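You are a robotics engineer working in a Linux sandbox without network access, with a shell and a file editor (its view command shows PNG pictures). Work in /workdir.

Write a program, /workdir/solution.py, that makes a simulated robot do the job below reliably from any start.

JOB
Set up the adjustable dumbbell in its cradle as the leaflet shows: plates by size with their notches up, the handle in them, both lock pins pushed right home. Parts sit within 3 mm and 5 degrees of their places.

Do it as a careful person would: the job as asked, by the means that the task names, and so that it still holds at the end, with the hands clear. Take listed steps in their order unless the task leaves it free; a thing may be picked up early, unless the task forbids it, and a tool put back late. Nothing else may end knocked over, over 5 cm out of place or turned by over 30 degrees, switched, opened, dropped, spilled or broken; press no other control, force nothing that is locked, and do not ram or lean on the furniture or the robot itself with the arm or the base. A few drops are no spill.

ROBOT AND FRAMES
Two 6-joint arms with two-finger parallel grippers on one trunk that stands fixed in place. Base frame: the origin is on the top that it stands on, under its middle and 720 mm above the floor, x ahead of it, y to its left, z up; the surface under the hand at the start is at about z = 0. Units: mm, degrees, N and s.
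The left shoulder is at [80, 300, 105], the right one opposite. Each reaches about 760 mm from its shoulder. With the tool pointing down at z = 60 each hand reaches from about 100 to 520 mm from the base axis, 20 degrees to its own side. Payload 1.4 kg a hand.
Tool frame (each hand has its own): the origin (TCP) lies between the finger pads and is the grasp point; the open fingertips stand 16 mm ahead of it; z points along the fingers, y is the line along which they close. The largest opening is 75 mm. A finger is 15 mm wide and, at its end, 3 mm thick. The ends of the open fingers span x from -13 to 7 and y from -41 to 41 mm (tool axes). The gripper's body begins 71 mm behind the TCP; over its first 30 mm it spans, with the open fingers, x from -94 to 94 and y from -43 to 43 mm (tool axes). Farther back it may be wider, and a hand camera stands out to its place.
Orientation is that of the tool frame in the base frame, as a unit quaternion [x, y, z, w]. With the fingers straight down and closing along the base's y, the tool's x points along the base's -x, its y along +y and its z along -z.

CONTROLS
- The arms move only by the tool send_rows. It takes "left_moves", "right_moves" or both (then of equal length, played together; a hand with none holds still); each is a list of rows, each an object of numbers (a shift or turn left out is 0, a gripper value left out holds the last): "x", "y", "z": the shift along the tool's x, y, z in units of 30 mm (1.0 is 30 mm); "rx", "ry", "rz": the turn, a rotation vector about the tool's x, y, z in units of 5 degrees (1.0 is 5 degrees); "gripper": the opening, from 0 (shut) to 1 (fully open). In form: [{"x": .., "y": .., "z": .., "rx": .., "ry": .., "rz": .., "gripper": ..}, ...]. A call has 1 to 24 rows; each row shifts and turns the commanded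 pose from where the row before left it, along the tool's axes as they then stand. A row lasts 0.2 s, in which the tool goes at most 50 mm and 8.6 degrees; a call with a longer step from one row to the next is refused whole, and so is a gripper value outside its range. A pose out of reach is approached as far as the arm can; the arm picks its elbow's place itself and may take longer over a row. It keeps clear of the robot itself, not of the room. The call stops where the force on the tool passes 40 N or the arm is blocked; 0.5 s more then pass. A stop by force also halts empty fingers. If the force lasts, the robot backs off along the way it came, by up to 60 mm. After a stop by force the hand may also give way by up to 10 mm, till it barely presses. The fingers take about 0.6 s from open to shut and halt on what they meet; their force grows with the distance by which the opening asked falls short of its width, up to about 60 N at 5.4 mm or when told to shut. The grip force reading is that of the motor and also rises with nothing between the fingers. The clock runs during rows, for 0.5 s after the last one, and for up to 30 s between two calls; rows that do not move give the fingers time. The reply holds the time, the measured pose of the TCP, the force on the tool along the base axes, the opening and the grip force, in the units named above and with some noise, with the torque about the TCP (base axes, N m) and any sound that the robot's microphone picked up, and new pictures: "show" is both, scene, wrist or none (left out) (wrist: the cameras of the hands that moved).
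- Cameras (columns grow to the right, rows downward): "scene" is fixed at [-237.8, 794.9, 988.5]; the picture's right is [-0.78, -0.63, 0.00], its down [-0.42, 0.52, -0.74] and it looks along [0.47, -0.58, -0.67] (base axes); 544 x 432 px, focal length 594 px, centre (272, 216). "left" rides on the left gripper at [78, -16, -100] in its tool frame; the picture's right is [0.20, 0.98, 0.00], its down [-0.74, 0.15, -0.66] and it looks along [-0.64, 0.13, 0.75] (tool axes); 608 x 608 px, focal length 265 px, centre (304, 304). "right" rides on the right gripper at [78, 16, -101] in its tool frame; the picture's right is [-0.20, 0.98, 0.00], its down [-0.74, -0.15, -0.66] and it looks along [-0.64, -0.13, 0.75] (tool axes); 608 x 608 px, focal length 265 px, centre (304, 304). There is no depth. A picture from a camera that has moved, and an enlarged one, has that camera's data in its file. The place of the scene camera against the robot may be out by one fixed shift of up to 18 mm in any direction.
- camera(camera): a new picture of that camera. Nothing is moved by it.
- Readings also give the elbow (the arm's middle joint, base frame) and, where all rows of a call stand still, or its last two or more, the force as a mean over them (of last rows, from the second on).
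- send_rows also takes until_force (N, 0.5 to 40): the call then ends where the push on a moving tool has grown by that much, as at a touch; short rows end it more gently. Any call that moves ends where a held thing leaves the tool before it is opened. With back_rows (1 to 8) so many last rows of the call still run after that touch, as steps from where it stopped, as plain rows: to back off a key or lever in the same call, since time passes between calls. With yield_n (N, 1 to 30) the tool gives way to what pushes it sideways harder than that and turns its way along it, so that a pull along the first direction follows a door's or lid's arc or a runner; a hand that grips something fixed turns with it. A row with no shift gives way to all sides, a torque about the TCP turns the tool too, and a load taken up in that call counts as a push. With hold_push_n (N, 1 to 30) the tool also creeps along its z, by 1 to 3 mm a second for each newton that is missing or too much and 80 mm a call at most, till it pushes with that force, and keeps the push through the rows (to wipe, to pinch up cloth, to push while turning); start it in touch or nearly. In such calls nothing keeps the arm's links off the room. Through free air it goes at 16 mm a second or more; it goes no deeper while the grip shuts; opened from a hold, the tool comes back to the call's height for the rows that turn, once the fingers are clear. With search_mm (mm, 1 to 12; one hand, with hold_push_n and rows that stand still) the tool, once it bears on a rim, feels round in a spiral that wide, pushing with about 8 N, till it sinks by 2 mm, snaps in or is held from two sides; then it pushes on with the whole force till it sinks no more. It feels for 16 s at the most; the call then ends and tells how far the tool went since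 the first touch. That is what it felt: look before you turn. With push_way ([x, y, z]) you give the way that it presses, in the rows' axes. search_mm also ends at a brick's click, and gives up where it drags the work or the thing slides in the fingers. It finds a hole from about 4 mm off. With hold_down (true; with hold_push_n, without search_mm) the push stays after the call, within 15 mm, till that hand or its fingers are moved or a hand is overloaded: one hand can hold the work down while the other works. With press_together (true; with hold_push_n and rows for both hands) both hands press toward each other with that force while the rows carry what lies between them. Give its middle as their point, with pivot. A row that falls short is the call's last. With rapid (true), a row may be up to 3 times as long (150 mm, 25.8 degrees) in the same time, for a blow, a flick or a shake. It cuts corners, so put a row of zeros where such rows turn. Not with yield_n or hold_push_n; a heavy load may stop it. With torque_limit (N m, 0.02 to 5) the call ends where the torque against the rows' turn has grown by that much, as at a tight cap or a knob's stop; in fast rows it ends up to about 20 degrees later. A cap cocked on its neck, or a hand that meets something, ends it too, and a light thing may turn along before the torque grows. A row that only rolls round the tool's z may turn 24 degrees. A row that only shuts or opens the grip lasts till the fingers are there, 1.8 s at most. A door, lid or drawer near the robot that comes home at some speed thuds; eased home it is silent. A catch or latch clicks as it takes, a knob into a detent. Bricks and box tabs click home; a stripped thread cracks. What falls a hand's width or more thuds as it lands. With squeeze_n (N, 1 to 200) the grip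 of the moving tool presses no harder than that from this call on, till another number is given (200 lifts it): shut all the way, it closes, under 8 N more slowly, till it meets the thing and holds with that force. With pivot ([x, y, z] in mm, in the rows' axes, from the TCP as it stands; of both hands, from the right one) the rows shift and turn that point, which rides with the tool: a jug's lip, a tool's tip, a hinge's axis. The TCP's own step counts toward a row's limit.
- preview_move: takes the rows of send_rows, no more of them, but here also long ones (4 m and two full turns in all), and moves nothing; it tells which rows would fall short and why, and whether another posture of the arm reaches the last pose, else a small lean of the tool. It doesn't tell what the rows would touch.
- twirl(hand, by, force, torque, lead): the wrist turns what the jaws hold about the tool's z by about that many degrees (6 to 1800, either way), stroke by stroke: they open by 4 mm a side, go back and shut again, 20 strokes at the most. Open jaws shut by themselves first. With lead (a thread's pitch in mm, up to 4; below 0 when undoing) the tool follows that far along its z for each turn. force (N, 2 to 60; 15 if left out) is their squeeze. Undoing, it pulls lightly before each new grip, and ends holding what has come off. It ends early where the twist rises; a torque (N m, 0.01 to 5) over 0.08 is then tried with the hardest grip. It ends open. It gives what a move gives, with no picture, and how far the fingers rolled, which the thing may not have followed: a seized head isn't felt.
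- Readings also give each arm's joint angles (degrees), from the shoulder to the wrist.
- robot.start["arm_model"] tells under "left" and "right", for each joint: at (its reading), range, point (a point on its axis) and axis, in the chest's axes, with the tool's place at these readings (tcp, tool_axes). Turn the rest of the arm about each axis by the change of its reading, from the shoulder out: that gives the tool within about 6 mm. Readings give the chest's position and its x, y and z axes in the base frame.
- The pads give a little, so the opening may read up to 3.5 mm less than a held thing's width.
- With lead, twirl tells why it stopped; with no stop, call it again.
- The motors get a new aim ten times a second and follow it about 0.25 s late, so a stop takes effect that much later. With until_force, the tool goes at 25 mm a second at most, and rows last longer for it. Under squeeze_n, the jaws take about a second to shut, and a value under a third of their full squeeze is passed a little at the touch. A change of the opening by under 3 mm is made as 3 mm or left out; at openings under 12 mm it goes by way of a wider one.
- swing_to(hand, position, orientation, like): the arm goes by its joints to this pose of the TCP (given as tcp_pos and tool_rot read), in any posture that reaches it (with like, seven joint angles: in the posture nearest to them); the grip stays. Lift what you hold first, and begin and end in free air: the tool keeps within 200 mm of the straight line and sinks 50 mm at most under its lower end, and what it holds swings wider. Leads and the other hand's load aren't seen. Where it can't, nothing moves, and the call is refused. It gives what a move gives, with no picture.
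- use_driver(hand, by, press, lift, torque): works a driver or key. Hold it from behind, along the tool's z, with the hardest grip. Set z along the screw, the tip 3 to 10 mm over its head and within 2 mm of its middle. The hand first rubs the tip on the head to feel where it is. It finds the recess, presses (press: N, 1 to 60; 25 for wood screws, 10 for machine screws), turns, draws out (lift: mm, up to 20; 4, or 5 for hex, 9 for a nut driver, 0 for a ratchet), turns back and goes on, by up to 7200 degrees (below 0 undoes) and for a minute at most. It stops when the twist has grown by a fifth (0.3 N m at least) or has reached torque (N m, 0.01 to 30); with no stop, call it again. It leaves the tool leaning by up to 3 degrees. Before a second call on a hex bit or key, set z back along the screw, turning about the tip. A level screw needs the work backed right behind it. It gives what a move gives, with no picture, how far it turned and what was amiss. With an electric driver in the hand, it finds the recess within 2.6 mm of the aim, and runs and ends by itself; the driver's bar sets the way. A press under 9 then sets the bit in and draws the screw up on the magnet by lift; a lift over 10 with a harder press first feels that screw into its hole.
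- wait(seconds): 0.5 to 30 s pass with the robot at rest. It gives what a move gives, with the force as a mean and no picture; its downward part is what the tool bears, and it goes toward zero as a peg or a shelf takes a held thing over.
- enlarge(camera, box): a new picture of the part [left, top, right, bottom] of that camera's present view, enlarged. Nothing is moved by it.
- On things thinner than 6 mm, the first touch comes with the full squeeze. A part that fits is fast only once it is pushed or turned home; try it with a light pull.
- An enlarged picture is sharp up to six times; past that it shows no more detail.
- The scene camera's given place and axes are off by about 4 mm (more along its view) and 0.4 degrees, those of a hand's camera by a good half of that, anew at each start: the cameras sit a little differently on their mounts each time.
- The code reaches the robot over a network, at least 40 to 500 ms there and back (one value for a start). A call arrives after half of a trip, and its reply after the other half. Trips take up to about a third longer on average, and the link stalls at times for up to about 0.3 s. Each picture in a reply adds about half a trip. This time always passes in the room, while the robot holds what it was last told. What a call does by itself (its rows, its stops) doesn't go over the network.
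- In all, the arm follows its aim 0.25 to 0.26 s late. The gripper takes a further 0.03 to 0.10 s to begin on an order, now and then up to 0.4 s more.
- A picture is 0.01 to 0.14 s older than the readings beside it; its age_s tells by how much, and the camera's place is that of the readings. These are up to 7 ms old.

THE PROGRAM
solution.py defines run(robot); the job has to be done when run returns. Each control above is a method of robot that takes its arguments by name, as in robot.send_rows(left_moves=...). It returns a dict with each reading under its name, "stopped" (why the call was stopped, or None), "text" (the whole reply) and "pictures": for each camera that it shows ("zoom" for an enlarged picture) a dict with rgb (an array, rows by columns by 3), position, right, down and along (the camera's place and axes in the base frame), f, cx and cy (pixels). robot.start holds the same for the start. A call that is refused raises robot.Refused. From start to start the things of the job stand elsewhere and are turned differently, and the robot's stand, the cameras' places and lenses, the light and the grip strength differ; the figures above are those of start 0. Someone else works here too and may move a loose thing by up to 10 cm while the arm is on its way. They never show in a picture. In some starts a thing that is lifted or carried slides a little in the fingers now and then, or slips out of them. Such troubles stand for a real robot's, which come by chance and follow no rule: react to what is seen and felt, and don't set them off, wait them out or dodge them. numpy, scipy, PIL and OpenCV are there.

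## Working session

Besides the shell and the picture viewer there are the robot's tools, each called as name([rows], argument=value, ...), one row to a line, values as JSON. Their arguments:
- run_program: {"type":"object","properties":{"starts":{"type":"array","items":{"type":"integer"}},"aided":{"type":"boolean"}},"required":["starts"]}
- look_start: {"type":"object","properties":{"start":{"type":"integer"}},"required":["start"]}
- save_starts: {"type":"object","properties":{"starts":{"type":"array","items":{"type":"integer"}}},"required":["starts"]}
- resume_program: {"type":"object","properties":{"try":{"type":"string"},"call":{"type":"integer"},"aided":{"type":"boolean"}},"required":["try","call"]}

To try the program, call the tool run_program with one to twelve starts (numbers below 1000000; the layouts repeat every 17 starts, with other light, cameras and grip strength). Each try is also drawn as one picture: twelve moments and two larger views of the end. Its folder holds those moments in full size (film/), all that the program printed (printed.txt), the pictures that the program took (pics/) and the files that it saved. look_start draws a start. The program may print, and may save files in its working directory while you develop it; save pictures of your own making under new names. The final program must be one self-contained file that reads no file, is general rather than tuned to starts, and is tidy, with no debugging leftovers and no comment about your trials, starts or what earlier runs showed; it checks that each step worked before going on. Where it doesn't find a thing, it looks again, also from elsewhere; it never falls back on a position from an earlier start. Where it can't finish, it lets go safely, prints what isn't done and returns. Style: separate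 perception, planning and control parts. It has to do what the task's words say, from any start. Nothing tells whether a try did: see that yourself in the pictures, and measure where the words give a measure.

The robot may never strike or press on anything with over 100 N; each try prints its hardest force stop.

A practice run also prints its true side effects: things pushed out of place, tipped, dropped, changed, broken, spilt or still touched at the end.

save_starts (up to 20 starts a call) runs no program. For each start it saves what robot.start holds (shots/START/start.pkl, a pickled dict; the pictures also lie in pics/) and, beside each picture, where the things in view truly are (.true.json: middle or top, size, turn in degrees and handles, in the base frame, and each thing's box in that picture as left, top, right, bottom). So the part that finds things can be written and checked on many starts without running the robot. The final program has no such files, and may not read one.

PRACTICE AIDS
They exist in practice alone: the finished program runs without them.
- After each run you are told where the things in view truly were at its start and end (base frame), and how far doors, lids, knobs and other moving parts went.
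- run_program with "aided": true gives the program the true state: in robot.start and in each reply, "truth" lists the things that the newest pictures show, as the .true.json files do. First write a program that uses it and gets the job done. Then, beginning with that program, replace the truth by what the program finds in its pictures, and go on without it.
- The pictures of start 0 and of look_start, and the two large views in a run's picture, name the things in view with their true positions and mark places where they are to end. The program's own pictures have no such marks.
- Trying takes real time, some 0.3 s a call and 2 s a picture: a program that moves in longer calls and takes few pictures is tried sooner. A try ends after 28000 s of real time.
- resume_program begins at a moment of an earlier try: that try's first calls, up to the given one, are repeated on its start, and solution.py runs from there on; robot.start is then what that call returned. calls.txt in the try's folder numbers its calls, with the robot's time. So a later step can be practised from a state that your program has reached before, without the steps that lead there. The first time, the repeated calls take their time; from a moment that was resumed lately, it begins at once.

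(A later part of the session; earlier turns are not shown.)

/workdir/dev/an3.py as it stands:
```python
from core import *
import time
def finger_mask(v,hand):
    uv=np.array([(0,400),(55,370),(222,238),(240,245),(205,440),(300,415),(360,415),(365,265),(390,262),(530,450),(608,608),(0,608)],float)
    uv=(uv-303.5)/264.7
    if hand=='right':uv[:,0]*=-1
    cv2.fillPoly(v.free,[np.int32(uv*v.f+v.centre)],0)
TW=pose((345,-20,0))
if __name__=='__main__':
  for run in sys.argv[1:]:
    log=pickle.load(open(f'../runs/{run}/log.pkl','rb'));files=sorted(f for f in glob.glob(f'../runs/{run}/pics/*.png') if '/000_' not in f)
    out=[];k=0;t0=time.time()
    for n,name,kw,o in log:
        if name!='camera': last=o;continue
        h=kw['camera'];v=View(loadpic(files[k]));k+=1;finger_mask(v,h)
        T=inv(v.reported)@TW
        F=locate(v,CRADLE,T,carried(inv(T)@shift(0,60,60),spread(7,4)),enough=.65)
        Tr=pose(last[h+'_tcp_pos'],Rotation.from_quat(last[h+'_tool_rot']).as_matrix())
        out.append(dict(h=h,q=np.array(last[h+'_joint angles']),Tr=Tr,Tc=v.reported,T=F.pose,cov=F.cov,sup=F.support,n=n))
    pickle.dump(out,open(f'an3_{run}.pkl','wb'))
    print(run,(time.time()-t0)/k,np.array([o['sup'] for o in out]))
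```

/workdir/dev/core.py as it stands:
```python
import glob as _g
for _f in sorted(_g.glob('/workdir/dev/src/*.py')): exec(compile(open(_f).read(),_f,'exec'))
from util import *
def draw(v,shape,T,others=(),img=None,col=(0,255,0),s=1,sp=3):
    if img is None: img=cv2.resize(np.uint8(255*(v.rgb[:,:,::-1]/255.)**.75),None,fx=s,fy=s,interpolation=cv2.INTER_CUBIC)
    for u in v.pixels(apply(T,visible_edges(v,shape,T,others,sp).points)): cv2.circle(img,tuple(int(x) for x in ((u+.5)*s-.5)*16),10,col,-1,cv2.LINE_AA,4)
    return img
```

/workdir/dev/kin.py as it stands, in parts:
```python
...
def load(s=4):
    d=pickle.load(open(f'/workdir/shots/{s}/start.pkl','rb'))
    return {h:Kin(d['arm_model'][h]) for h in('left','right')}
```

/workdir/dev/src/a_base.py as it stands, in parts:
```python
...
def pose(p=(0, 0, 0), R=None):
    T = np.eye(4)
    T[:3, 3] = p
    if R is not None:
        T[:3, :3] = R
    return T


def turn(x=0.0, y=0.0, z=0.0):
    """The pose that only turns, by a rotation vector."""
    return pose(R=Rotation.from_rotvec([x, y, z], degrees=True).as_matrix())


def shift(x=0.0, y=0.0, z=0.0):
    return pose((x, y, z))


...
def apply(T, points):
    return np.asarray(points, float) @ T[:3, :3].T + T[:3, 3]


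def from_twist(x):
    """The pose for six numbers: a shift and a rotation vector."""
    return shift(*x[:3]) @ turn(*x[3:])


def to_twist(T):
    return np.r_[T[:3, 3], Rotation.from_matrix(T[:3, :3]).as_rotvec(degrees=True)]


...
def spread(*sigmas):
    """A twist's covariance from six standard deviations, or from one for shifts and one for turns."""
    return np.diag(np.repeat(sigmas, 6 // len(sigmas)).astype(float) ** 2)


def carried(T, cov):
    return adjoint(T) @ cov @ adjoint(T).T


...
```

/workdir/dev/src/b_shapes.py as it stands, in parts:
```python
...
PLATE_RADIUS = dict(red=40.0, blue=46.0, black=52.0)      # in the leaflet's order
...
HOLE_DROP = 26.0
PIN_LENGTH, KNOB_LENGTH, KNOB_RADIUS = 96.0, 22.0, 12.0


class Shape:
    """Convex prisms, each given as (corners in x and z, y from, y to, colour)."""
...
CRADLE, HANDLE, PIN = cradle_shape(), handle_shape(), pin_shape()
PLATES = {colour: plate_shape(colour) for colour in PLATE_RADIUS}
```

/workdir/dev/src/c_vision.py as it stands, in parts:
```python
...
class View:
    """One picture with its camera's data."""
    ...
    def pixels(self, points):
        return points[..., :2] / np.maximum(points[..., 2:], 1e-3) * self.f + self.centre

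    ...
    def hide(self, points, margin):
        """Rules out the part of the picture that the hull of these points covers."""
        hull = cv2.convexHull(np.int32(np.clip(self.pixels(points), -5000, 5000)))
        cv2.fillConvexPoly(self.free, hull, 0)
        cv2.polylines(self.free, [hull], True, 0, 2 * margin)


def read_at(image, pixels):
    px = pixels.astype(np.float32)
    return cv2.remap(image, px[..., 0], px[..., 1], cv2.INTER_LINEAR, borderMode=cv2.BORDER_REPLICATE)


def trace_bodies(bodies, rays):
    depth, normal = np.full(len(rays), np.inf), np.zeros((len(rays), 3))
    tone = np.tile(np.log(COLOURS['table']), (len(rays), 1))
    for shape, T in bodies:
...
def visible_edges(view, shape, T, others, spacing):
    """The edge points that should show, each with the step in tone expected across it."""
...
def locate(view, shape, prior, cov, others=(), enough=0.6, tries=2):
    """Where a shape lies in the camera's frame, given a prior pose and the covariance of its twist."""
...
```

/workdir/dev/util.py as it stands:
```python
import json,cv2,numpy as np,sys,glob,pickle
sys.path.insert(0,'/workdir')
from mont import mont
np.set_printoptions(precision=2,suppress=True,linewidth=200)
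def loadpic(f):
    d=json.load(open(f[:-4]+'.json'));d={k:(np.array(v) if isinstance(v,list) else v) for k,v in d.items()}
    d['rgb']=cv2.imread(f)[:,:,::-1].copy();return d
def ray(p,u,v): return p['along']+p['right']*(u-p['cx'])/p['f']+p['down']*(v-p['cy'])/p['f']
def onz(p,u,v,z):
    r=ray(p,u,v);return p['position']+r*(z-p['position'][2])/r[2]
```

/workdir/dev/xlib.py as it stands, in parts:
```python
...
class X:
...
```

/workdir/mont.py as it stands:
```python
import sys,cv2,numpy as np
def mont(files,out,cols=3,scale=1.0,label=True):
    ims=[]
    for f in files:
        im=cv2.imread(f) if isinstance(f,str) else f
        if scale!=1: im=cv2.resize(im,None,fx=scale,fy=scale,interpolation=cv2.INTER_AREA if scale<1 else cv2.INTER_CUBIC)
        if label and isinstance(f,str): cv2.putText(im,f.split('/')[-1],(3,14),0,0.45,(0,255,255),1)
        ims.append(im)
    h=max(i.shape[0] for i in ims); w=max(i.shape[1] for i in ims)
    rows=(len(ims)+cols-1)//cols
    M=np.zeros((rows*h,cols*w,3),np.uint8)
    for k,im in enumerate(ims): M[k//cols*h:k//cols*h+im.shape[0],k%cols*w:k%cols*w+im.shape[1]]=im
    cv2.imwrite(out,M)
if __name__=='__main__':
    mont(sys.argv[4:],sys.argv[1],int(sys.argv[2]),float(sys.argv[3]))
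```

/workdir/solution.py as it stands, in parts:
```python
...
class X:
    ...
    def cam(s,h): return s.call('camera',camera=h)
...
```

View /workdir/pics/m.png

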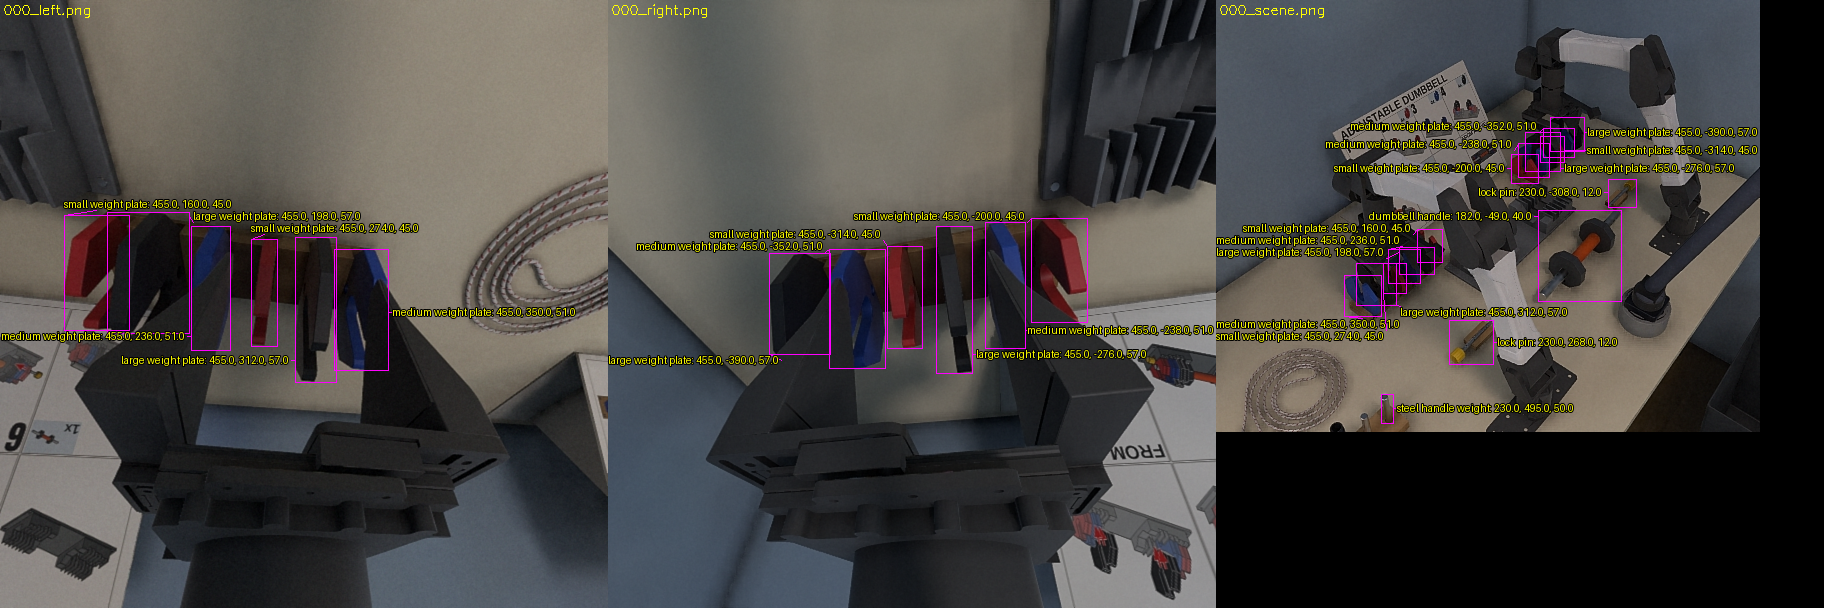

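```bash
cd /workdir; python3 mont.py pics/m.png 6 0.45 $(for i in $(seq 0 16); do echo shots/$i/pics/000_right.png; done); ls runs/004_start4/pics/*.png runs/005_start4/pics/*.png | xargs -n1 basename | tr '\n' ' '; grep -n finger_mask -A8 dev/an3.py | head -30; cat dev/e2.py
```

```text
000_left.png 000_right.png 000_scene.png 008_left.png 011_left.png 012_zoom.png 015_left.png 082_left.png 084_left.png 085_zoom.png 089_left.png 091_left.png 092_zoom.png 094_left.png 095_left.png 000_left.png 000_right.png 000_scene.png 003_left.png 004_zoom.png 007_left.png 008_zoom.png 010_left.png 011_zoom.png 015_left.png 016_zoom.png 018_left.png 019_zoom.png 024_left.png 025_zoom.png 029_left.png 030_zoom.png 037_right.png 038_zoom.png 041_right.png 042_zoom.png 045_right.png 046_zoom.png 047_left.png 3:def finger_mask(v,hand):
4-    uv=np.array([(0,400),(55,370),(222,238),(240,245),(205,440),(300,415),(360,415),(365,265),(390,262),(530,450),(608,608),(0,608)],float)
5-    uv=(uv-303.5)/264.7
6-    if hand=='right':uv[:,0]*=-1
7-    cv2.fillPoly(v.free,[np.int32(uv*v.f+v.centre)],0)
8-TW=pose((345,-20,0))
9-if __name__=='__main__':
10-  for run in sys.argv[1:]:
11-    log=pickle.load(open(f'../runs/{run}/log.pkl','rb'));files=sorted(f for f in glob.glob(f'../runs/{run}/pics/*.png') if '/000_' not in f)
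--
15:        h=kw['camera'];v=View(loadpic(files[k]));k+=1;finger_mask(v,h)
16-        T=inv(v.reported)@TW
17-        F=locate(v,CRADLE,T,carried(inv(T)@shift(0,60,60),spread(7,4)),enough=.65)
18-        Tr=pose(last[h+'_tcp_pos'],Rotation.from_quat(last[h+'_tool_rot']).as_matrix())
19-        out.append(dict(h=h,q=np.array(last[h+'_joint angles']),Tr=Tr,Tc=v.reported,T=F.pose,cov=F.cov,sup=F.support,n=n))
20-    pickle.dump(out,open(f'an3_{run}.pkl','wb'))
21-    print(run,(time.time()-t0)/k,np.array([o['sup'] for o in out]))
def zpt(x,h,pic,P,size):
    d=np.array(P)-pic['position'];z=d@pic['along'];u=pic['cx']+pic['f']*(d@pic['right'])/z;v=pic['cy']+pic['f']*(d@pic['down'])/z
    r=size/2*pic['f']/z;H,W=pic['rgb'].shape[:2];ry=r*H/W
    u=np.clip(u,r,W-r);v=np.clip(v,ry,H-ry)
    return x.zoom(h,[u-r,v-ry,u+r,v+ry])
def look(x,h,P,size):
    pic=x.cam(h)['pictures'][h];zpt(x,h,pic,P,size)
def run(robot):
    x=X(robot);h='left'
    x.goto(h,[370,295,160],ori(0,15))
    x.goto(h,[380,100,120],ori(0,10));look(x,h,[330,95,30],190)
    x.goto(h,[300,100,80],ori(0,35));look(x,h,[330,95,30],190)
    x.goto(h,[260,140,110],ori(-35,35));look(x,h,[330,95,30],190)
    x.goto(h,[320,190,130],ori(-90,20))
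    x.goto(h,[325,190,60],ori(-90,20));look(x,h,[330,125,25],170)
    x.goto(h,[325,205,20],ori(-90,40));look(x,h,[330,125,25],170)
    x.goto(h,[325,205,130],ori(-90,20))
    x.goto(h,[200,180,100],ori(-90,20))
    x.goto(h,[190,165,25],ori(-80,35));look(x,h,[205,25,40],150)
    x.goto(h,[200,200,130],ori(-90,20))
    x.goto(h,[230,250,70],ori(0,10));look(x,h,[230,268,12],170)
    x.goto(h,[330,150,150],ori(0,15))
    # right hand looks at the left hand's fingers and at the plates' faces
    g='right'
    x.goto(g,[350,-280,170],ori(0,20))
    x.goto(g,[330,-150,170],ori(60,40))
    x.goto(g,[350,-20,130],ori(70,55));look(x,g,[455,160,50],150)
    x.grip(h,0.13)
    x.goto(h,[340,110,140],ori(0,0));look(x,g,[340,110,170],170)
    x.goto(h,[340,110,140],ori(-90,0));look(x,g,[340,110,170],170)
    x.cam(h)
    x.save()
```

View /workdir/pics/m.png

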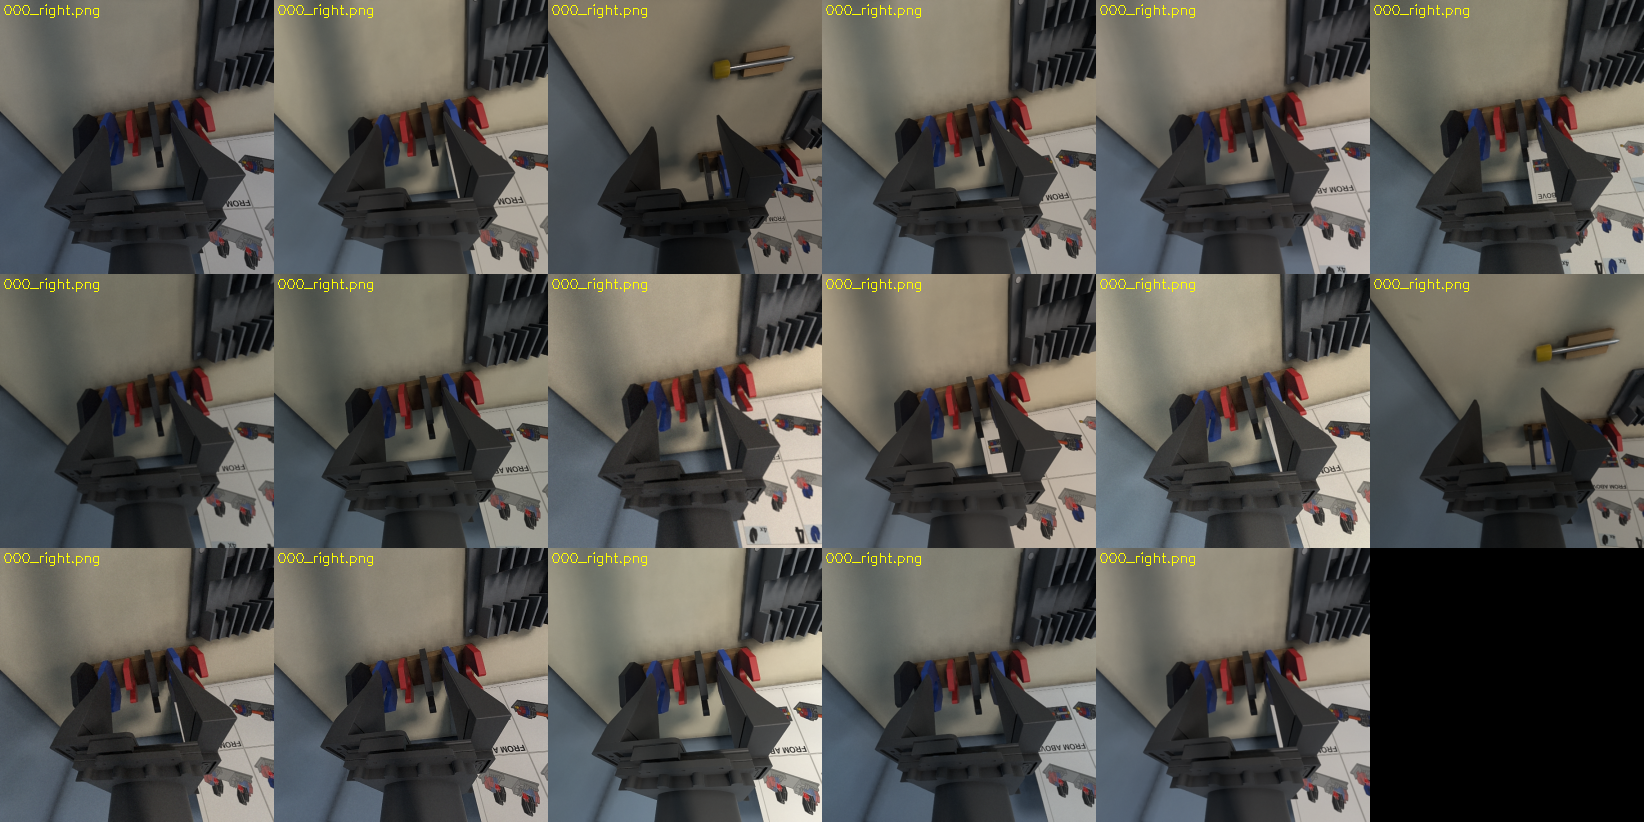

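```bash
cd /workdir; P=runs/005_start4/pics; python3 mont.py pics/m.png 3 1 $P/042_zoom.png $P/046_zoom.png $P/047_left.png $P/041_right.png $P/045_right.png $P/018_left.png
```

```text
(no output)
```

View /workdir/pics/m.png

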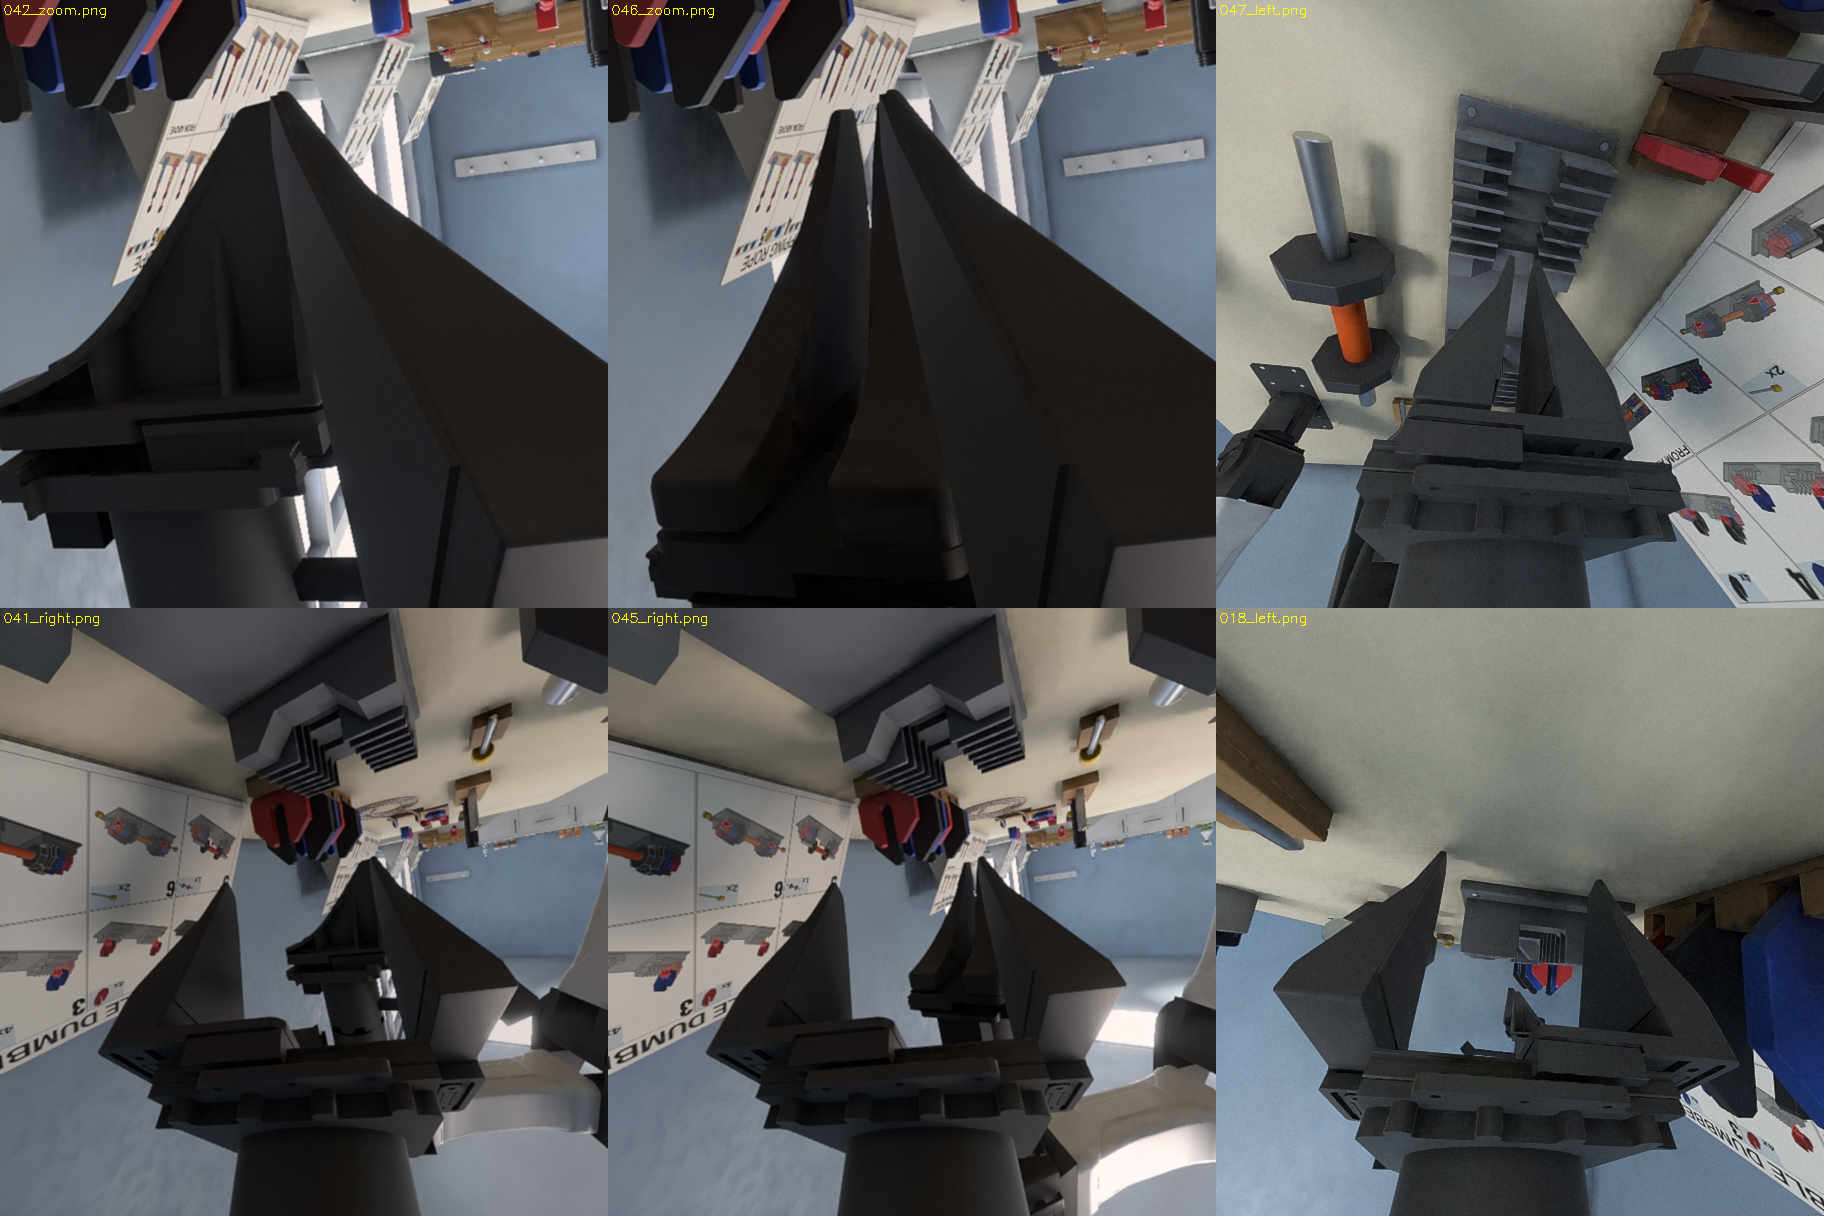

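```bash
cd /workdir/dev; export OMP_NUM_THREADS=1 OPENBLAS_NUM_THREADS=1; cat > fing.py <<'E'
from core import *
log=pickle.load(open('../runs/005_start4/log.pkl','rb'))
def state(n):
    last={}
    for k,name,kw,o in log:
        if k<=n: last.update(o)
    return last
ims=[]
for n,h in((47,'left'),(18,'left'),(45,'right')):
    v=View(loadpic(f'../runs/005_start4/pics/{n:03d}_{h}.png'));L=state(n)
    Tr=pose(L[h+'_tcp_pos'],Rotation.from_quat(L[h+'_tool_rot']).as_matrix());X=inv(Tr)@v.reported;w=L[h+'_width'];print(w,X[:3,3])
    s=2;img=cv2.resize(np.uint8(255*(v.rgb[:,:,::-1]/255.)**.55),None,fx=s,fy=s,interpolation=cv2.INTER_CUBIC)
    for side in(-1,1):
        for z,x0,x1,t in[(16,-9,3,3),(0,-17,4,7),(-20,-30,5,14),(-40,-55,6,22),(-60,-90,7,30)]:
            P=np.array([(x0,0,z),(x1,0,z),(x1,t,z),(x0,t,z)],float);P[:,1]=side*(P[:,1]+w/2)
            cv2.polylines(img,[np.int32(((v.pixels(apply(inv(X),P))+.5)*s-.5)*16)],True,(0,255,0),1,cv2.LINE_AA,4)
    ims.append(img[420:1000,80:1140])
cv2.imwrite('../pics/m.png',np.vstack(ims))
E
python3 fing.py
```

```text
9.6 [  79.43  -15.99 -101.36]
75.0 [141.6  -15.85  27.92]
75.0 [  78.71   16.75 -101.4 ]
```

View /workdir/pics/m.png

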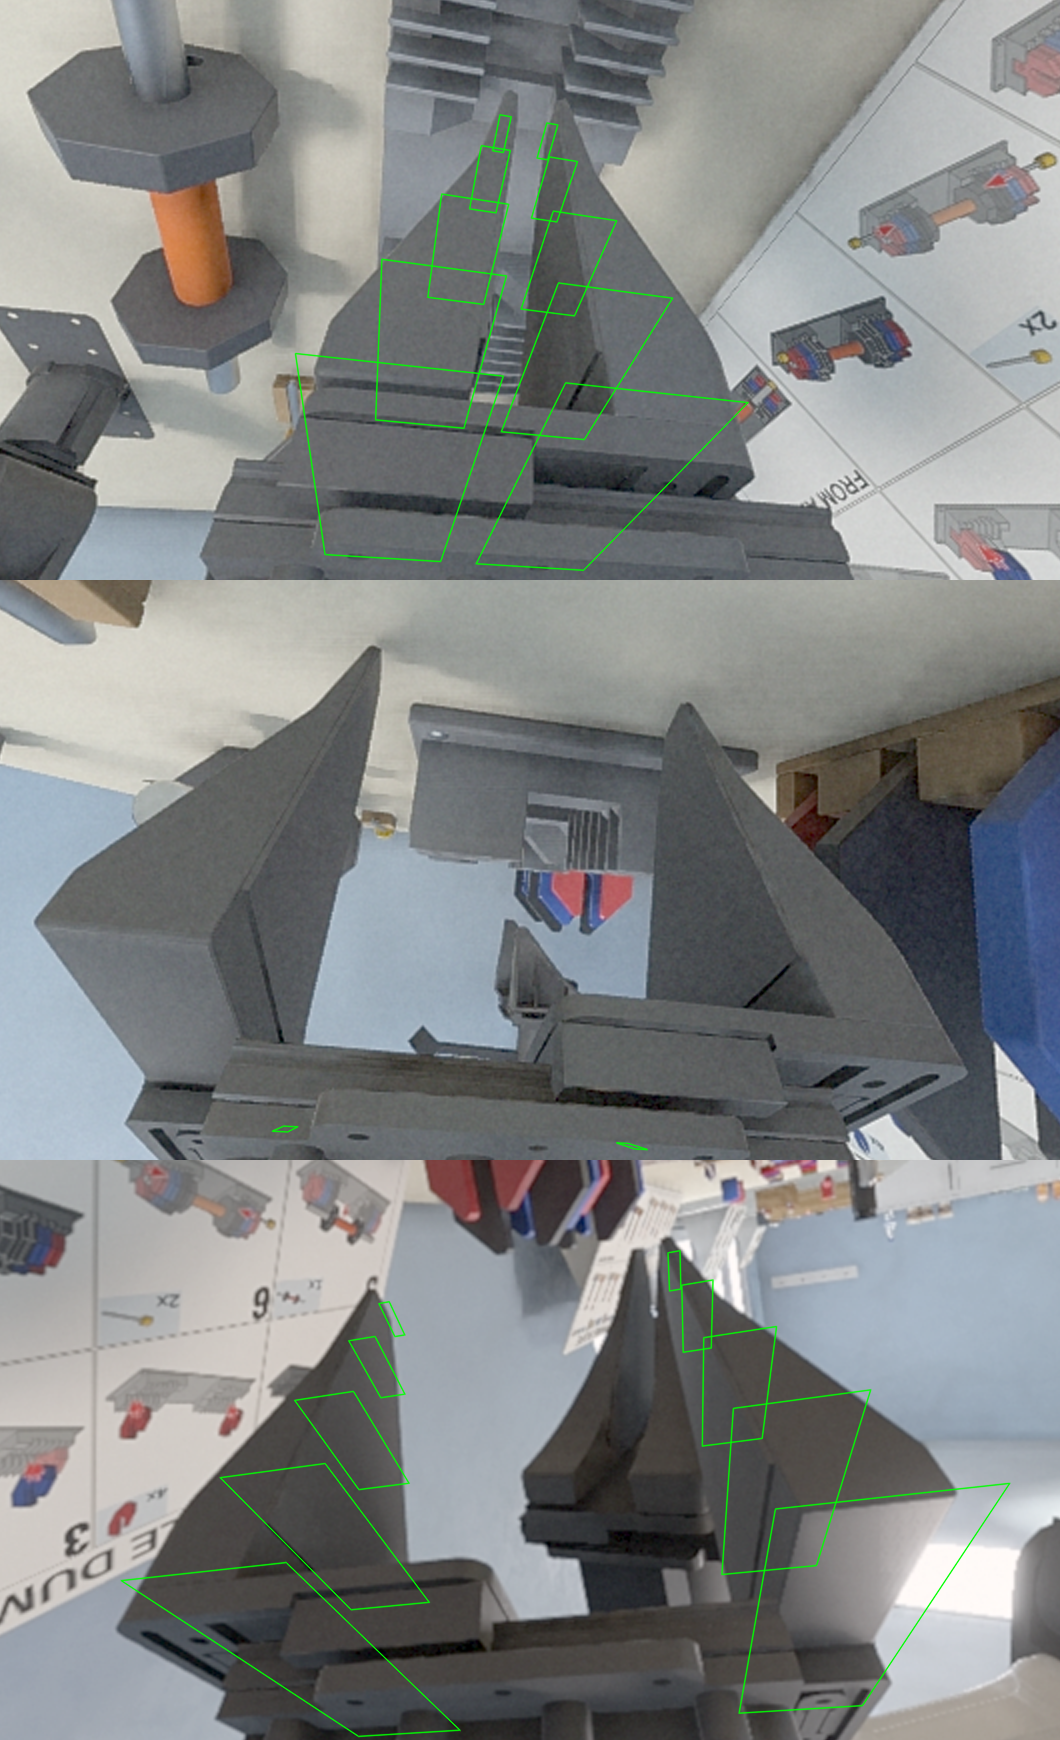

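```bash
cd /workdir/dev; cat > src/e_control.py <<'E'
# ---------------------------------------------------------------------------------------------
# Control. Poses are given in the cradle's frame; each arm learns from its pictures of the
# cradle where it stands in that frame and by how much its joint readings are off.
# ---------------------------------------------------------------------------------------------

JOINTS = [0, 1, 3, 4, 5, 6]                                      # the readings that belong to a joint
FRICTION = np.array([0.3, 0.65, 0.62, 0.45, 0.52, 0.45])        # a moving joint's lag, degrees
STIFFNESS = np.array([80, 80, 80, 10, 10, 10]) * 1000 * RAD      # N mm for each degree
FULL_OPENING = 75.0
ROWS_PER_CALL = 24

OFFSETS, MOUNT, STAND, PLAY = slice(0, 6), slice(6, 12), slice(12, 18), slice(18, 24)
CALIBRATION_SIGMA = np.r_[2, 2, 2, 5, 3, 3, 1.5, 1.5, 1.5, 0.2, 0.2, 0.2, 30, 30, 2, 0.2, 0.2, 10, [0.15] * 6]


class Chain:
    """An arm's joints, as the robot describes them."""

    def __init__(self, model, chest):
        self.at = np.array(model['at'])[JOINTS]
        self.limits = np.array(model['range'])[JOINTS]
        self.points = apply(chest, np.array(model['point'])[JOINTS])
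        axes = np.array(model['axis'])[JOINTS] @ chest[:3, :3].T
        self.axes = axes / np.linalg.norm(axes, axis=1)[:, None]
        self.home = chest @ pose(model['tcp'], Rotation.from_matrix(np.transpose(model['tool_axes'])).as_matrix())

    def forward(self, q):
        """The tool's pose, and its shift and turn for each degree of each joint."""
        turns = Rotation.from_rotvec(self.axes * (q - self.at)[:, None], degrees=True).as_matrix()
        T, points, axes = np.eye(4), [], []
        for point, axis, R in zip(self.points, self.axes, turns):
            points.append(apply(T, point))
            axes.append(T[:3, :3] @ axis)
            T = T @ pose(point - R @ point, R)
        T = T @ self.home
        return T, np.c_[np.cross(axes, T[:3, 3] - points) * RAD, axes].T

    def inverse(self, goal, q):
        for _ in range(20):
            T, rates = self.forward(q)
            miss = np.r_[goal[:3, 3] - T[:3, 3], to_twist(goal @ inv(T))[3:]]
            step = np.linalg.lstsq(rates, miss, rcond=1e-4)[0]
            q = q + step / max(1, np.abs(step).max() / 20)
            if np.abs(step).max() < 1e-3:
                break
        return q


class Calibration:
    """A Kalman filter over joint offsets, the camera's mount, the arm's stand and the joints' play."""

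    def __init__(self, chain, mount):
        self.chain, self.nominal_mount = chain, mount
        self.cradle = np.eye(4)
        self.state = np.zeros(24)
        self.cov = np.diag(CALIBRATION_SIGMA ** 2)

    @property
    def mount(self):
        return self.nominal_mount @ from_twist(self.state[MOUNT])

    def tool(self, q, state=None):
        x = self.state if state is None else state
        return inv(self.cradle @ from_twist(x[STAND])) @ self.chain.forward(q + x[OFFSETS] + x[PLAY])[0]

    def joints(self, tool, near):
        error = self.state[OFFSETS] + self.state[PLAY]
        return self.chain.inverse(self.cradle @ from_twist(self.state[STAND]) @ tool, near + error) - error

    def camera(self, q, state=None):
        x = self.state if state is None else state
        return self.tool(q, x) @ self.nominal_mount @ from_twist(x[MOUNT])

    def rates(self, q, state):
        """The twist that the cradle seems to make in the picture for each number of the state."""
        here = self.camera(q, state)
        return np.array([to_twist(here @ inv(self.camera(q, state + d))) for d in np.eye(24) * 0.01]).T / 0.01

    def loosen(self):
        """Forgets the play, which changes with each move, and returns nothing."""
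        self.cov[PLAY, :] = self.cov[:, PLAY] = 0
        self.cov[PLAY, PLAY] = np.diag(CALIBRATION_SIGMA[PLAY] ** 2)

    def doubt(self, q):
        rates = self.rates(q, self.state)
        return rates @ self.cov @ rates.T

    def learn(self, q, fit):
        prior = self.state.copy()
        prior[PLAY] = 0
        x = prior
        for _ in range(3):
            rates = self.rates(q, x)
            gain = self.cov @ rates.T @ np.linalg.inv(rates @ self.cov @ rates.T + fit.cov)
            x = prior + gain @ (to_twist(self.camera(q, x) @ fit.pose) + rates @ (x - prior))
        self.state, self.cov = x, self.cov - gain @ rates @ self.cov


def between(a, b, part):
    turned = to_twist(inv(a) @ b)[3:] * part
    return pose(a[:3, 3] + (b[:3, 3] - a[:3, 3]) * part, (a @ turn(*turned))[:3, :3])


def sample_path(stops, pace):
    """One pose for each row along straight lines through the stops, easing in and out."""
    steps = [to_twist(inv(a) @ b) for a, b in zip(stops, stops[1:])]
    marks = np.cumsum([0] + [max(np.linalg.norm(s[:3]), 5 * np.linalg.norm(s[3:]), 1e-3) for s in steps])
    count = int(np.ceil(marks[-1] / pace)) + 3
    speed = np.minimum(1, np.minimum((np.arange(count) + 1) / 2, (count - np.arange(count)) ** 2 / 12))
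    places = np.interp(np.cumsum(speed) / speed.sum() * marks[-1], marks, np.arange(len(stops)))
    legs = np.minimum(places.astype(int), len(steps) - 1)
    return [between(stops[k], stops[k + 1], place - k) for k, place in zip(legs, places)]


class Arm:
    """Moves one hand. Its joints lag by their friction and sag under a load, so it aims past its goal."""

    def __init__(self, robot, side):
        start = robot.start
        self.robot, self.side = robot, side
        self.chain = Chain(start['arm_model'][side], pose(start['chest position'], np.transpose(start['chest axes'])))
        self.read(start)
        self.calibration = Calibration(self.chain, inv(self.chain.forward(self.q)[0]) @ View(start['pictures'][side]).reported)
        self.aim, self.bias = self.q.copy(), np.zeros(6)
        self.load = np.zeros(4)          # a held thing's middle in the tool's frame, and its weight

    def read(self, reply):
        get = lambda name: reply[f'{self.side}_{name}']
        tcp = pose(get('tcp_pos'), Rotation.from_quat(get('tool_rot')).as_matrix())
        self.q = self.chain.inverse(tcp, np.array(get('joint angles'))[JOINTS])
        self.width, self.force = get('width'), np.array(get('contact_force'))
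        self.stopped = reply['stopped']
        self.reply = reply

    @property
    def tool(self):
        return self.calibration.tool(self.q)

    def give(self, q, point, force):
        """How far the joints yield to a force, in base axes, at a point in the tool's frame."""
        T, rates = self.chain.forward(q)
        return np.r_[np.divide(force, RAD), np.cross(T[:3, :3] @ point, force)] @ rates / STIFFNESS

    def sag(self, q):
        return self.give(q, self.load[:3], [0, 0, -self.load[3]])

    def send(self, rows, **options):
        self.read(self.robot.send_rows(**{f'{self.side}_moves': rows}, **options))

    def move(self, *stops, pace=25.0, opening=None, free=True, **options):
        """Goes through the stops; returns False if the robot stopped it. A free move touches nothing."""
        begin, q = self.q, self.q
        lean = np.clip((self.aim - self.bias + self.sag(q) - q) / FRICTION, -1, 1)
        aims = []
        for tool in sample_path([self.tool, *stops], pace):
            ahead = self.calibration.joints(tool, q)
            lean = np.clip(lean + (ahead - q) / 0.02, -1, 1)
            q = ahead
            aims.append(q + self.bias - self.sag(q) + FRICTION * lean)
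        if not self.follow(aims, opening, **options):
            return False
        if free:
            slack = self.aim + self.sag(self.q) - self.q
            sliding = (np.abs(self.q - begin) > 0.15) & (np.abs(lean) == 1)
            self.bias += np.where(sliding, 0.6 * (slack - FRICTION * lean - self.bias), 0)
            self.bias = np.clip(self.bias, slack - 1.2 * FRICTION, slack + 1.2 * FRICTION)
        return True

    def follow(self, aims, opening=None, **options):
        rows, T = [], self.chain.forward(self.aim)[0]
        for aim in aims:
            goal = self.chain.forward(aim)[0]
            whole = to_twist(inv(T) @ goal)
            pieces = int(max(np.linalg.norm(whole[:3]) / 48, np.linalg.norm(whole[3:]) / 8.2)) + 1
            for piece in range(pieces, 0, -1):
                ahead = between(T, goal, 1 / piece)
                twist = to_twist(inv(T) @ ahead) / np.repeat([30, 5], 3)
                rows.append(dict(zip(('x', 'y', 'z', 'rx', 'ry', 'rz'), twist.tolist())))
                T = ahead
        if opening is not None:
            rows[0]['gripper'] = opening / FULL_OPENING
        for k in range(0, len(rows), ROWS_PER_CALL):
            self.send(rows[k:k + ROWS_PER_CALL], **options)
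            if self.stopped:
                self.aim, self.bias = self.q - self.sag(self.q), np.zeros(6)
                return False
        self.aim = aims[-1]
        return True

    def grip(self, opening, squeeze=200):
        self.send([{'gripper': opening / FULL_OPENING}], squeeze_n=squeeze)

    def look(self):
        """A new picture, with the hand's own fingers masked out."""
        view = View(self.robot.camera(camera=self.side)['pictures'][self.side])
        self.q = self.chain.inverse(view.reported @ inv(self.calibration.nominal_mount), self.q)
        view.hide_hand(inv(self.calibration.mount), self.width)
        self.calibration.loosen()
        view.pose, view.doubt = self.calibration.camera(self.q), self.calibration.doubt(self.q)
        return view

    def orient(self, view, others=(), enough=0.5):
        """Finds the cradle in the view and corrects the arm's calibration and the view's pose by it."""
        T = inv(view.pose)
        fit = locate(view, CRADLE, T, 2 * view.doubt, [(shape, T @ place) for shape, place in others], enough)
        if fit.support > 0.35 and fit.count > 100:
            self.calibration.learn(self.q, fit)
            view.pose, view.doubt = self.calibration.camera(self.q), self.calibration.doubt(self.q)
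        return fit
E
python3 - <<'E'
import re
s=open('src/c_vision.py').read()
s=s.replace('''        cv2.polylines(self.free, [hull], True, 0, 2 * margin)
''','''        cv2.polylines(self.free, [hull], True, 0, 2 * margin)

    def hide_hand(self, tool, opening):
        """Rules out the fingers and their body; tool is the tool's pose in the camera's frame."""
        for side in (-1, 1):
            sections = [[(x, side * (opening / 2 + y), z) for x in (far, 7) for y in (0, thick)]
                        for z, far, thick in FINGER_SECTIONS]
            for a, b in zip(sections, sections[1:]):
                self.hide(apply(tool, a + b), 5)
        self.hide(apply(tool, [(x, y, z) for x in (-94, 0) for y in (-80, 80) for z in (-60, -120)]), 5)
''')
open('src/c_vision.py','w').write(s)
s=open('src/b_shapes.py').read()
s=s.replace('''PIN_LENGTH, KNOB_LENGTH, KNOB_RADIUS = 96.0, 22.0, 12.0
''','''PIN_LENGTH, KNOB_LENGTH, KNOB_RADIUS = 96.0, 22.0, 12.0
FINGERTIP = 16.0
FINGER_SECTIONS = [(16, -7, 3), (0, -16, 7), (-20, -30, 14), (-40, -55, 22), (-58, -85, 28)]   # z, far x, thickness
''')
open('src/b_shapes.py','w').write(s)
E
cat > dbg.py <<'E'
import pickle,time as _time
np.set_printoptions(precision=2,suppress=True,linewidth=220)
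LOG=open('log.txt','w')
def log(*a): print(*a,file=LOG,flush=True)
_N=[0]
def snap(view,bodies,tag='',s=1):
    img=cv2.resize(np.uint8(255*(view.rgb[:,:,::-1]/255.)**.7),None,fx=s,fy=s,interpolation=cv2.INTER_CUBIC)
    for k,(sh,T) in enumerate(bodies):
        col=[(0,255,0),(0,255,255),(255,0,255)][min(k,2)]
        for u in view.pixels(apply(T,visible_edges(view,sh,T,bodies[:k]+bodies[k+1:],4).points)): cv2.circle(img,tuple(int(x) for x in ((u+.5)*s-.5)*16),9,col,-1,cv2.LINE_AA,4)
    _N[0]+=1;cv2.putText(img,tag,(4,600*s),0,.5,(0,255,255));cv2.imwrite('s%03d.jpg'%_N[0],img,[1,92])
def tw(T): return to_twist(T)
def truths(reply,name):
    t=reply.get('truth') or []
    if isinstance(t,dict): t=t.get('things',[])
    return [x for x in t if name in x['name']]
E
cat > build.sh <<'E'
#!/bin/bash
cd /workdir/dev
python3 - "$@" <<'P'
import sys,glob
fs=sorted(glob.glob('src/*.py'))
skip=[a[1:] for a in sys.argv[1:] if a.startswith('-')]
fs=[f for f in fs if not any(s in f for s in skip)]+[a for a in sys.argv[1:] if not a.startswith('-')]
s='\n\n\n'.join(open(f).read().strip('\n') for f in fs)+'\n'
compile(s,'solution.py','exec');open('../solution.py','w').write(s)
P
E
chmod +x build.sh
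cat > e4.py <<'E'
DOWN=pose(R=np.diag([-1.,1,-1]))
def hand(p,yaw=0,pitch=0): return shift(*p)@turn(z=yaw)@turn(y=-pitch)@DOWN
def run(robot):
    a=Arm(robot,'left');cal=a.calibration
    cal.cradle=shift(345,-20,0);cal.cov[12,12]=cal.cov[13,13]=1;cal.cov[17,17]=.01
    def st(tag,goal=None):
        r=a.reply
        log(tag,'t',r['time'],'err',None if goal is None else np.r_[a.tool[:3,3]-goal[:3,3],tw(a.tool@inv(goal))[3:]],'c-q',a.aim-a.q,'bias',a.bias,'F',a.force,'T',r['left_wrist_torque'],'w',a.width,r['left_gripper_force'],a.stopped)
    def go(*s,**k): a.move(*s,**k);st('go',s[-1])
    go(hand((0,315,165),0,20))
    for g in[hand((20,130,150),0,20),hand((-20,60,110),-20,15),hand((30,160,90),20,25)]:
        go(g);v=a.look();F=a.orient(v);log('cradle',F.support,F.count,cal.state);snap(v,[(CRADLE,F.pose)])
    col='red';R=PLATE_RADIUS[col];P=shift(110,180,5+R)
    G=hand((-19,0,R-12),0,20)@shift(z=-FINGERTIP)
    go(shift(z=60)@P@G,opening=30)
    for dz in(25,0,0):
        v=a.look();F=a.orient(v);T=inv(v.pose)
        f=locate(v,PLATES[col],T@P,carried(inv(P),v.doubt)+spread(4,4,.5,1,1,1));P=v.pose@f.pose
        log('plate',F.support,f.support,f.count,tw(P),np.sqrt(np.diag(f.cov)));snap(v,[(CRADLE,F.pose),(PLATES[col],f.pose)])
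        go(shift(z=dz)@P@G,pace=12)
    a.grip(0);st('grip');v=a.look();snap(v,[(PLATES[col],inv(v.pose)@P)])
    H=inv(a.tool)@P
    go(shift(z=45)@a.tool,pace=10)
    go(shift(z=10)@a.tool,pace=10)
    def held(v,H,sp):
        f=locate(v,PLATES[col],inv(cal.mount)@H,sp,enough=.5);H=cal.mount@f.pose
        log('held',f.support,f.count,'inhand',tw(inv(H)@inv(G)),'world',tw(v.pose@f.pose),np.sqrt(np.diag(f.cov)),[ (t['centre'],t['yaw'],t['tilt']) for t in truths(rep[0],'small') if t['centre'][2]>46])
        return f,H
    rep=[None];cam=robot.camera
    def camera(**k): rep[0]=cam(**k);return rep[0]
    robot.camera=camera
    v=a.look();F=a.orient(v);f,H=held(v,H,spread(2,2,2,1,3,1));snap(v,[(CRADLE,F.pose),(PLATES[col],f.pose)],s=2)
    S=shift(0,155,62)
    go(shift(0,0,50)@S@inv(H),pace=15)
    for dz in(32,30,30,30):
        v=a.look();F=a.orient(v,[(PLATES[col],a.tool@H)]);f,H=held(v,H,spread(1,1,1,.5,1,.5));snap(v,[(CRADLE,F.pose),(PLATES[col],f.pose)],s=2)
        log('cradle',F.support,F.count,np.sqrt(np.diag(F.cov)),cal.state[PLAY])
        go(shift(0,0,dz)@S@inv(H),pace=8)
    go(shift(0,0,8)@S@inv(H),pace=5,free=False)
    v=a.look();F=a.orient(v,[(PLATES[col],a.tool@H)]);f,H=held(v,H,spread(1,1,1,.5,1,.5));snap(v,[(CRADLE,F.pose),(PLATES[col],f.pose)],s=2)
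    a.grip(16);st('open')
    go(shift(z=40)@a.tool,pace=10)
    v=a.look();F=a.orient(v,[(PLATES[col],S)]);f=locate(v,PLATES[col],inv(v.pose)@S,spread(2,2,2,1,3,1));log('end',f.support,tw(v.pose@f.pose),truths(rep[0],'small'));snap(v,[(CRADLE,F.pose),(PLATES[col],f.pose)],s=2)
E
./build.sh dbg.py e4.py
```

```text
(no output)
```

run_program(starts=[4], aided=true)

```text
start 4: the program ran to its end; ended at 47 s after 33 calls; force stops 0; side effects: none; picture: runs/007_start4/film.png
truly, at the start (base frame, mm): large weight plate middle [455.0, 312.0, 57.0], turned -90.0 degrees; large weight plate middle [455.0, 198.0, 57.0], turned -90.0 degrees; medium weight plate middle [455.0, 350.0, 51.0], turned -90.0 degrees; medium weight plate middle [455.0, 236.0, 51.0], turned -90.0 degrees; small weight plate middle [455.0, 160.0, 45.0], turned -90.0 degrees; small weight plate middle [455.0, 274.0, 45.0], turned -90.0 degrees; lock pin middle [230.0, 268.0, 12.0], turned -1.0 degrees; large weight plate middle [455.0, -390.0, 57.0], turned -90.0 degrees; large weight plate middle [455.0, -276.0, 57.0], turned -90.0 degrees; medium weight plate middle [455.0, -238.0, 51.0], turned -90.0 degrees; medium weight plate middle [455.0, -352.0, 51.0], turned -90.0 degrees; small weight plate middle [455.0, -200.0, 45.0], turned -90.0 degrees; small weight plate middle [455.0, -314.0, 45.0], turned -90.0 degrees; lock pin middle [230.0, -308.0, 12.0], turned -179.0 degrees; dumbbell handle middle [202.0, -42.0, 40.0], turned -92.0 degrees; steel handle weight middle [230.0, 495.0, 50.0], turned -90.0 degrees
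truly, at the end (base frame, mm): large weight plate middle [455.0, 312.0, 57.0], turned -90.0 degrees; large weight plate middle [455.0, 198.0, 57.0], turned -90.0 degrees; medium weight plate middle [455.0, 350.0, 51.0], turned -90.0 degrees; medium weight plate middle [455.0, 236.0, 51.0], turned -90.0 degrees; small weight plate middle [350.0, 133.0, 62.0], turned -90.0 degrees; small weight plate middle [455.0, 274.0, 45.0], turned -90.0 degrees; lock pin middle [230.0, 268.0, 12.0], turned -1.0 degrees; large weight plate middle [455.0, -390.0, 57.0], turned -90.0 degrees; large weight plate middle [455.0, -276.0, 57.0], turned -90.0 degrees; medium weight plate middle [455.0, -238.0, 51.0], turned -90.0 degrees; medium weight plate middle [455.0, -352.0, 51.0], turned -90.0 degrees; small weight plate middle [455.0, -200.0, 45.0], turned -90.0 degrees; small weight plate middle [455.0, -314.0, 45.0], turned -90.0 degrees; lock pin middle [230.0, -308.0, 12.0], turned -179.0 degrees; dumbbell handle middle [202.0, -42.0, 40.0], turned -92.0 degrees; dumbbell leaflet middle [626.0, -5.0, 133.0], turned -92.0 degrees
```

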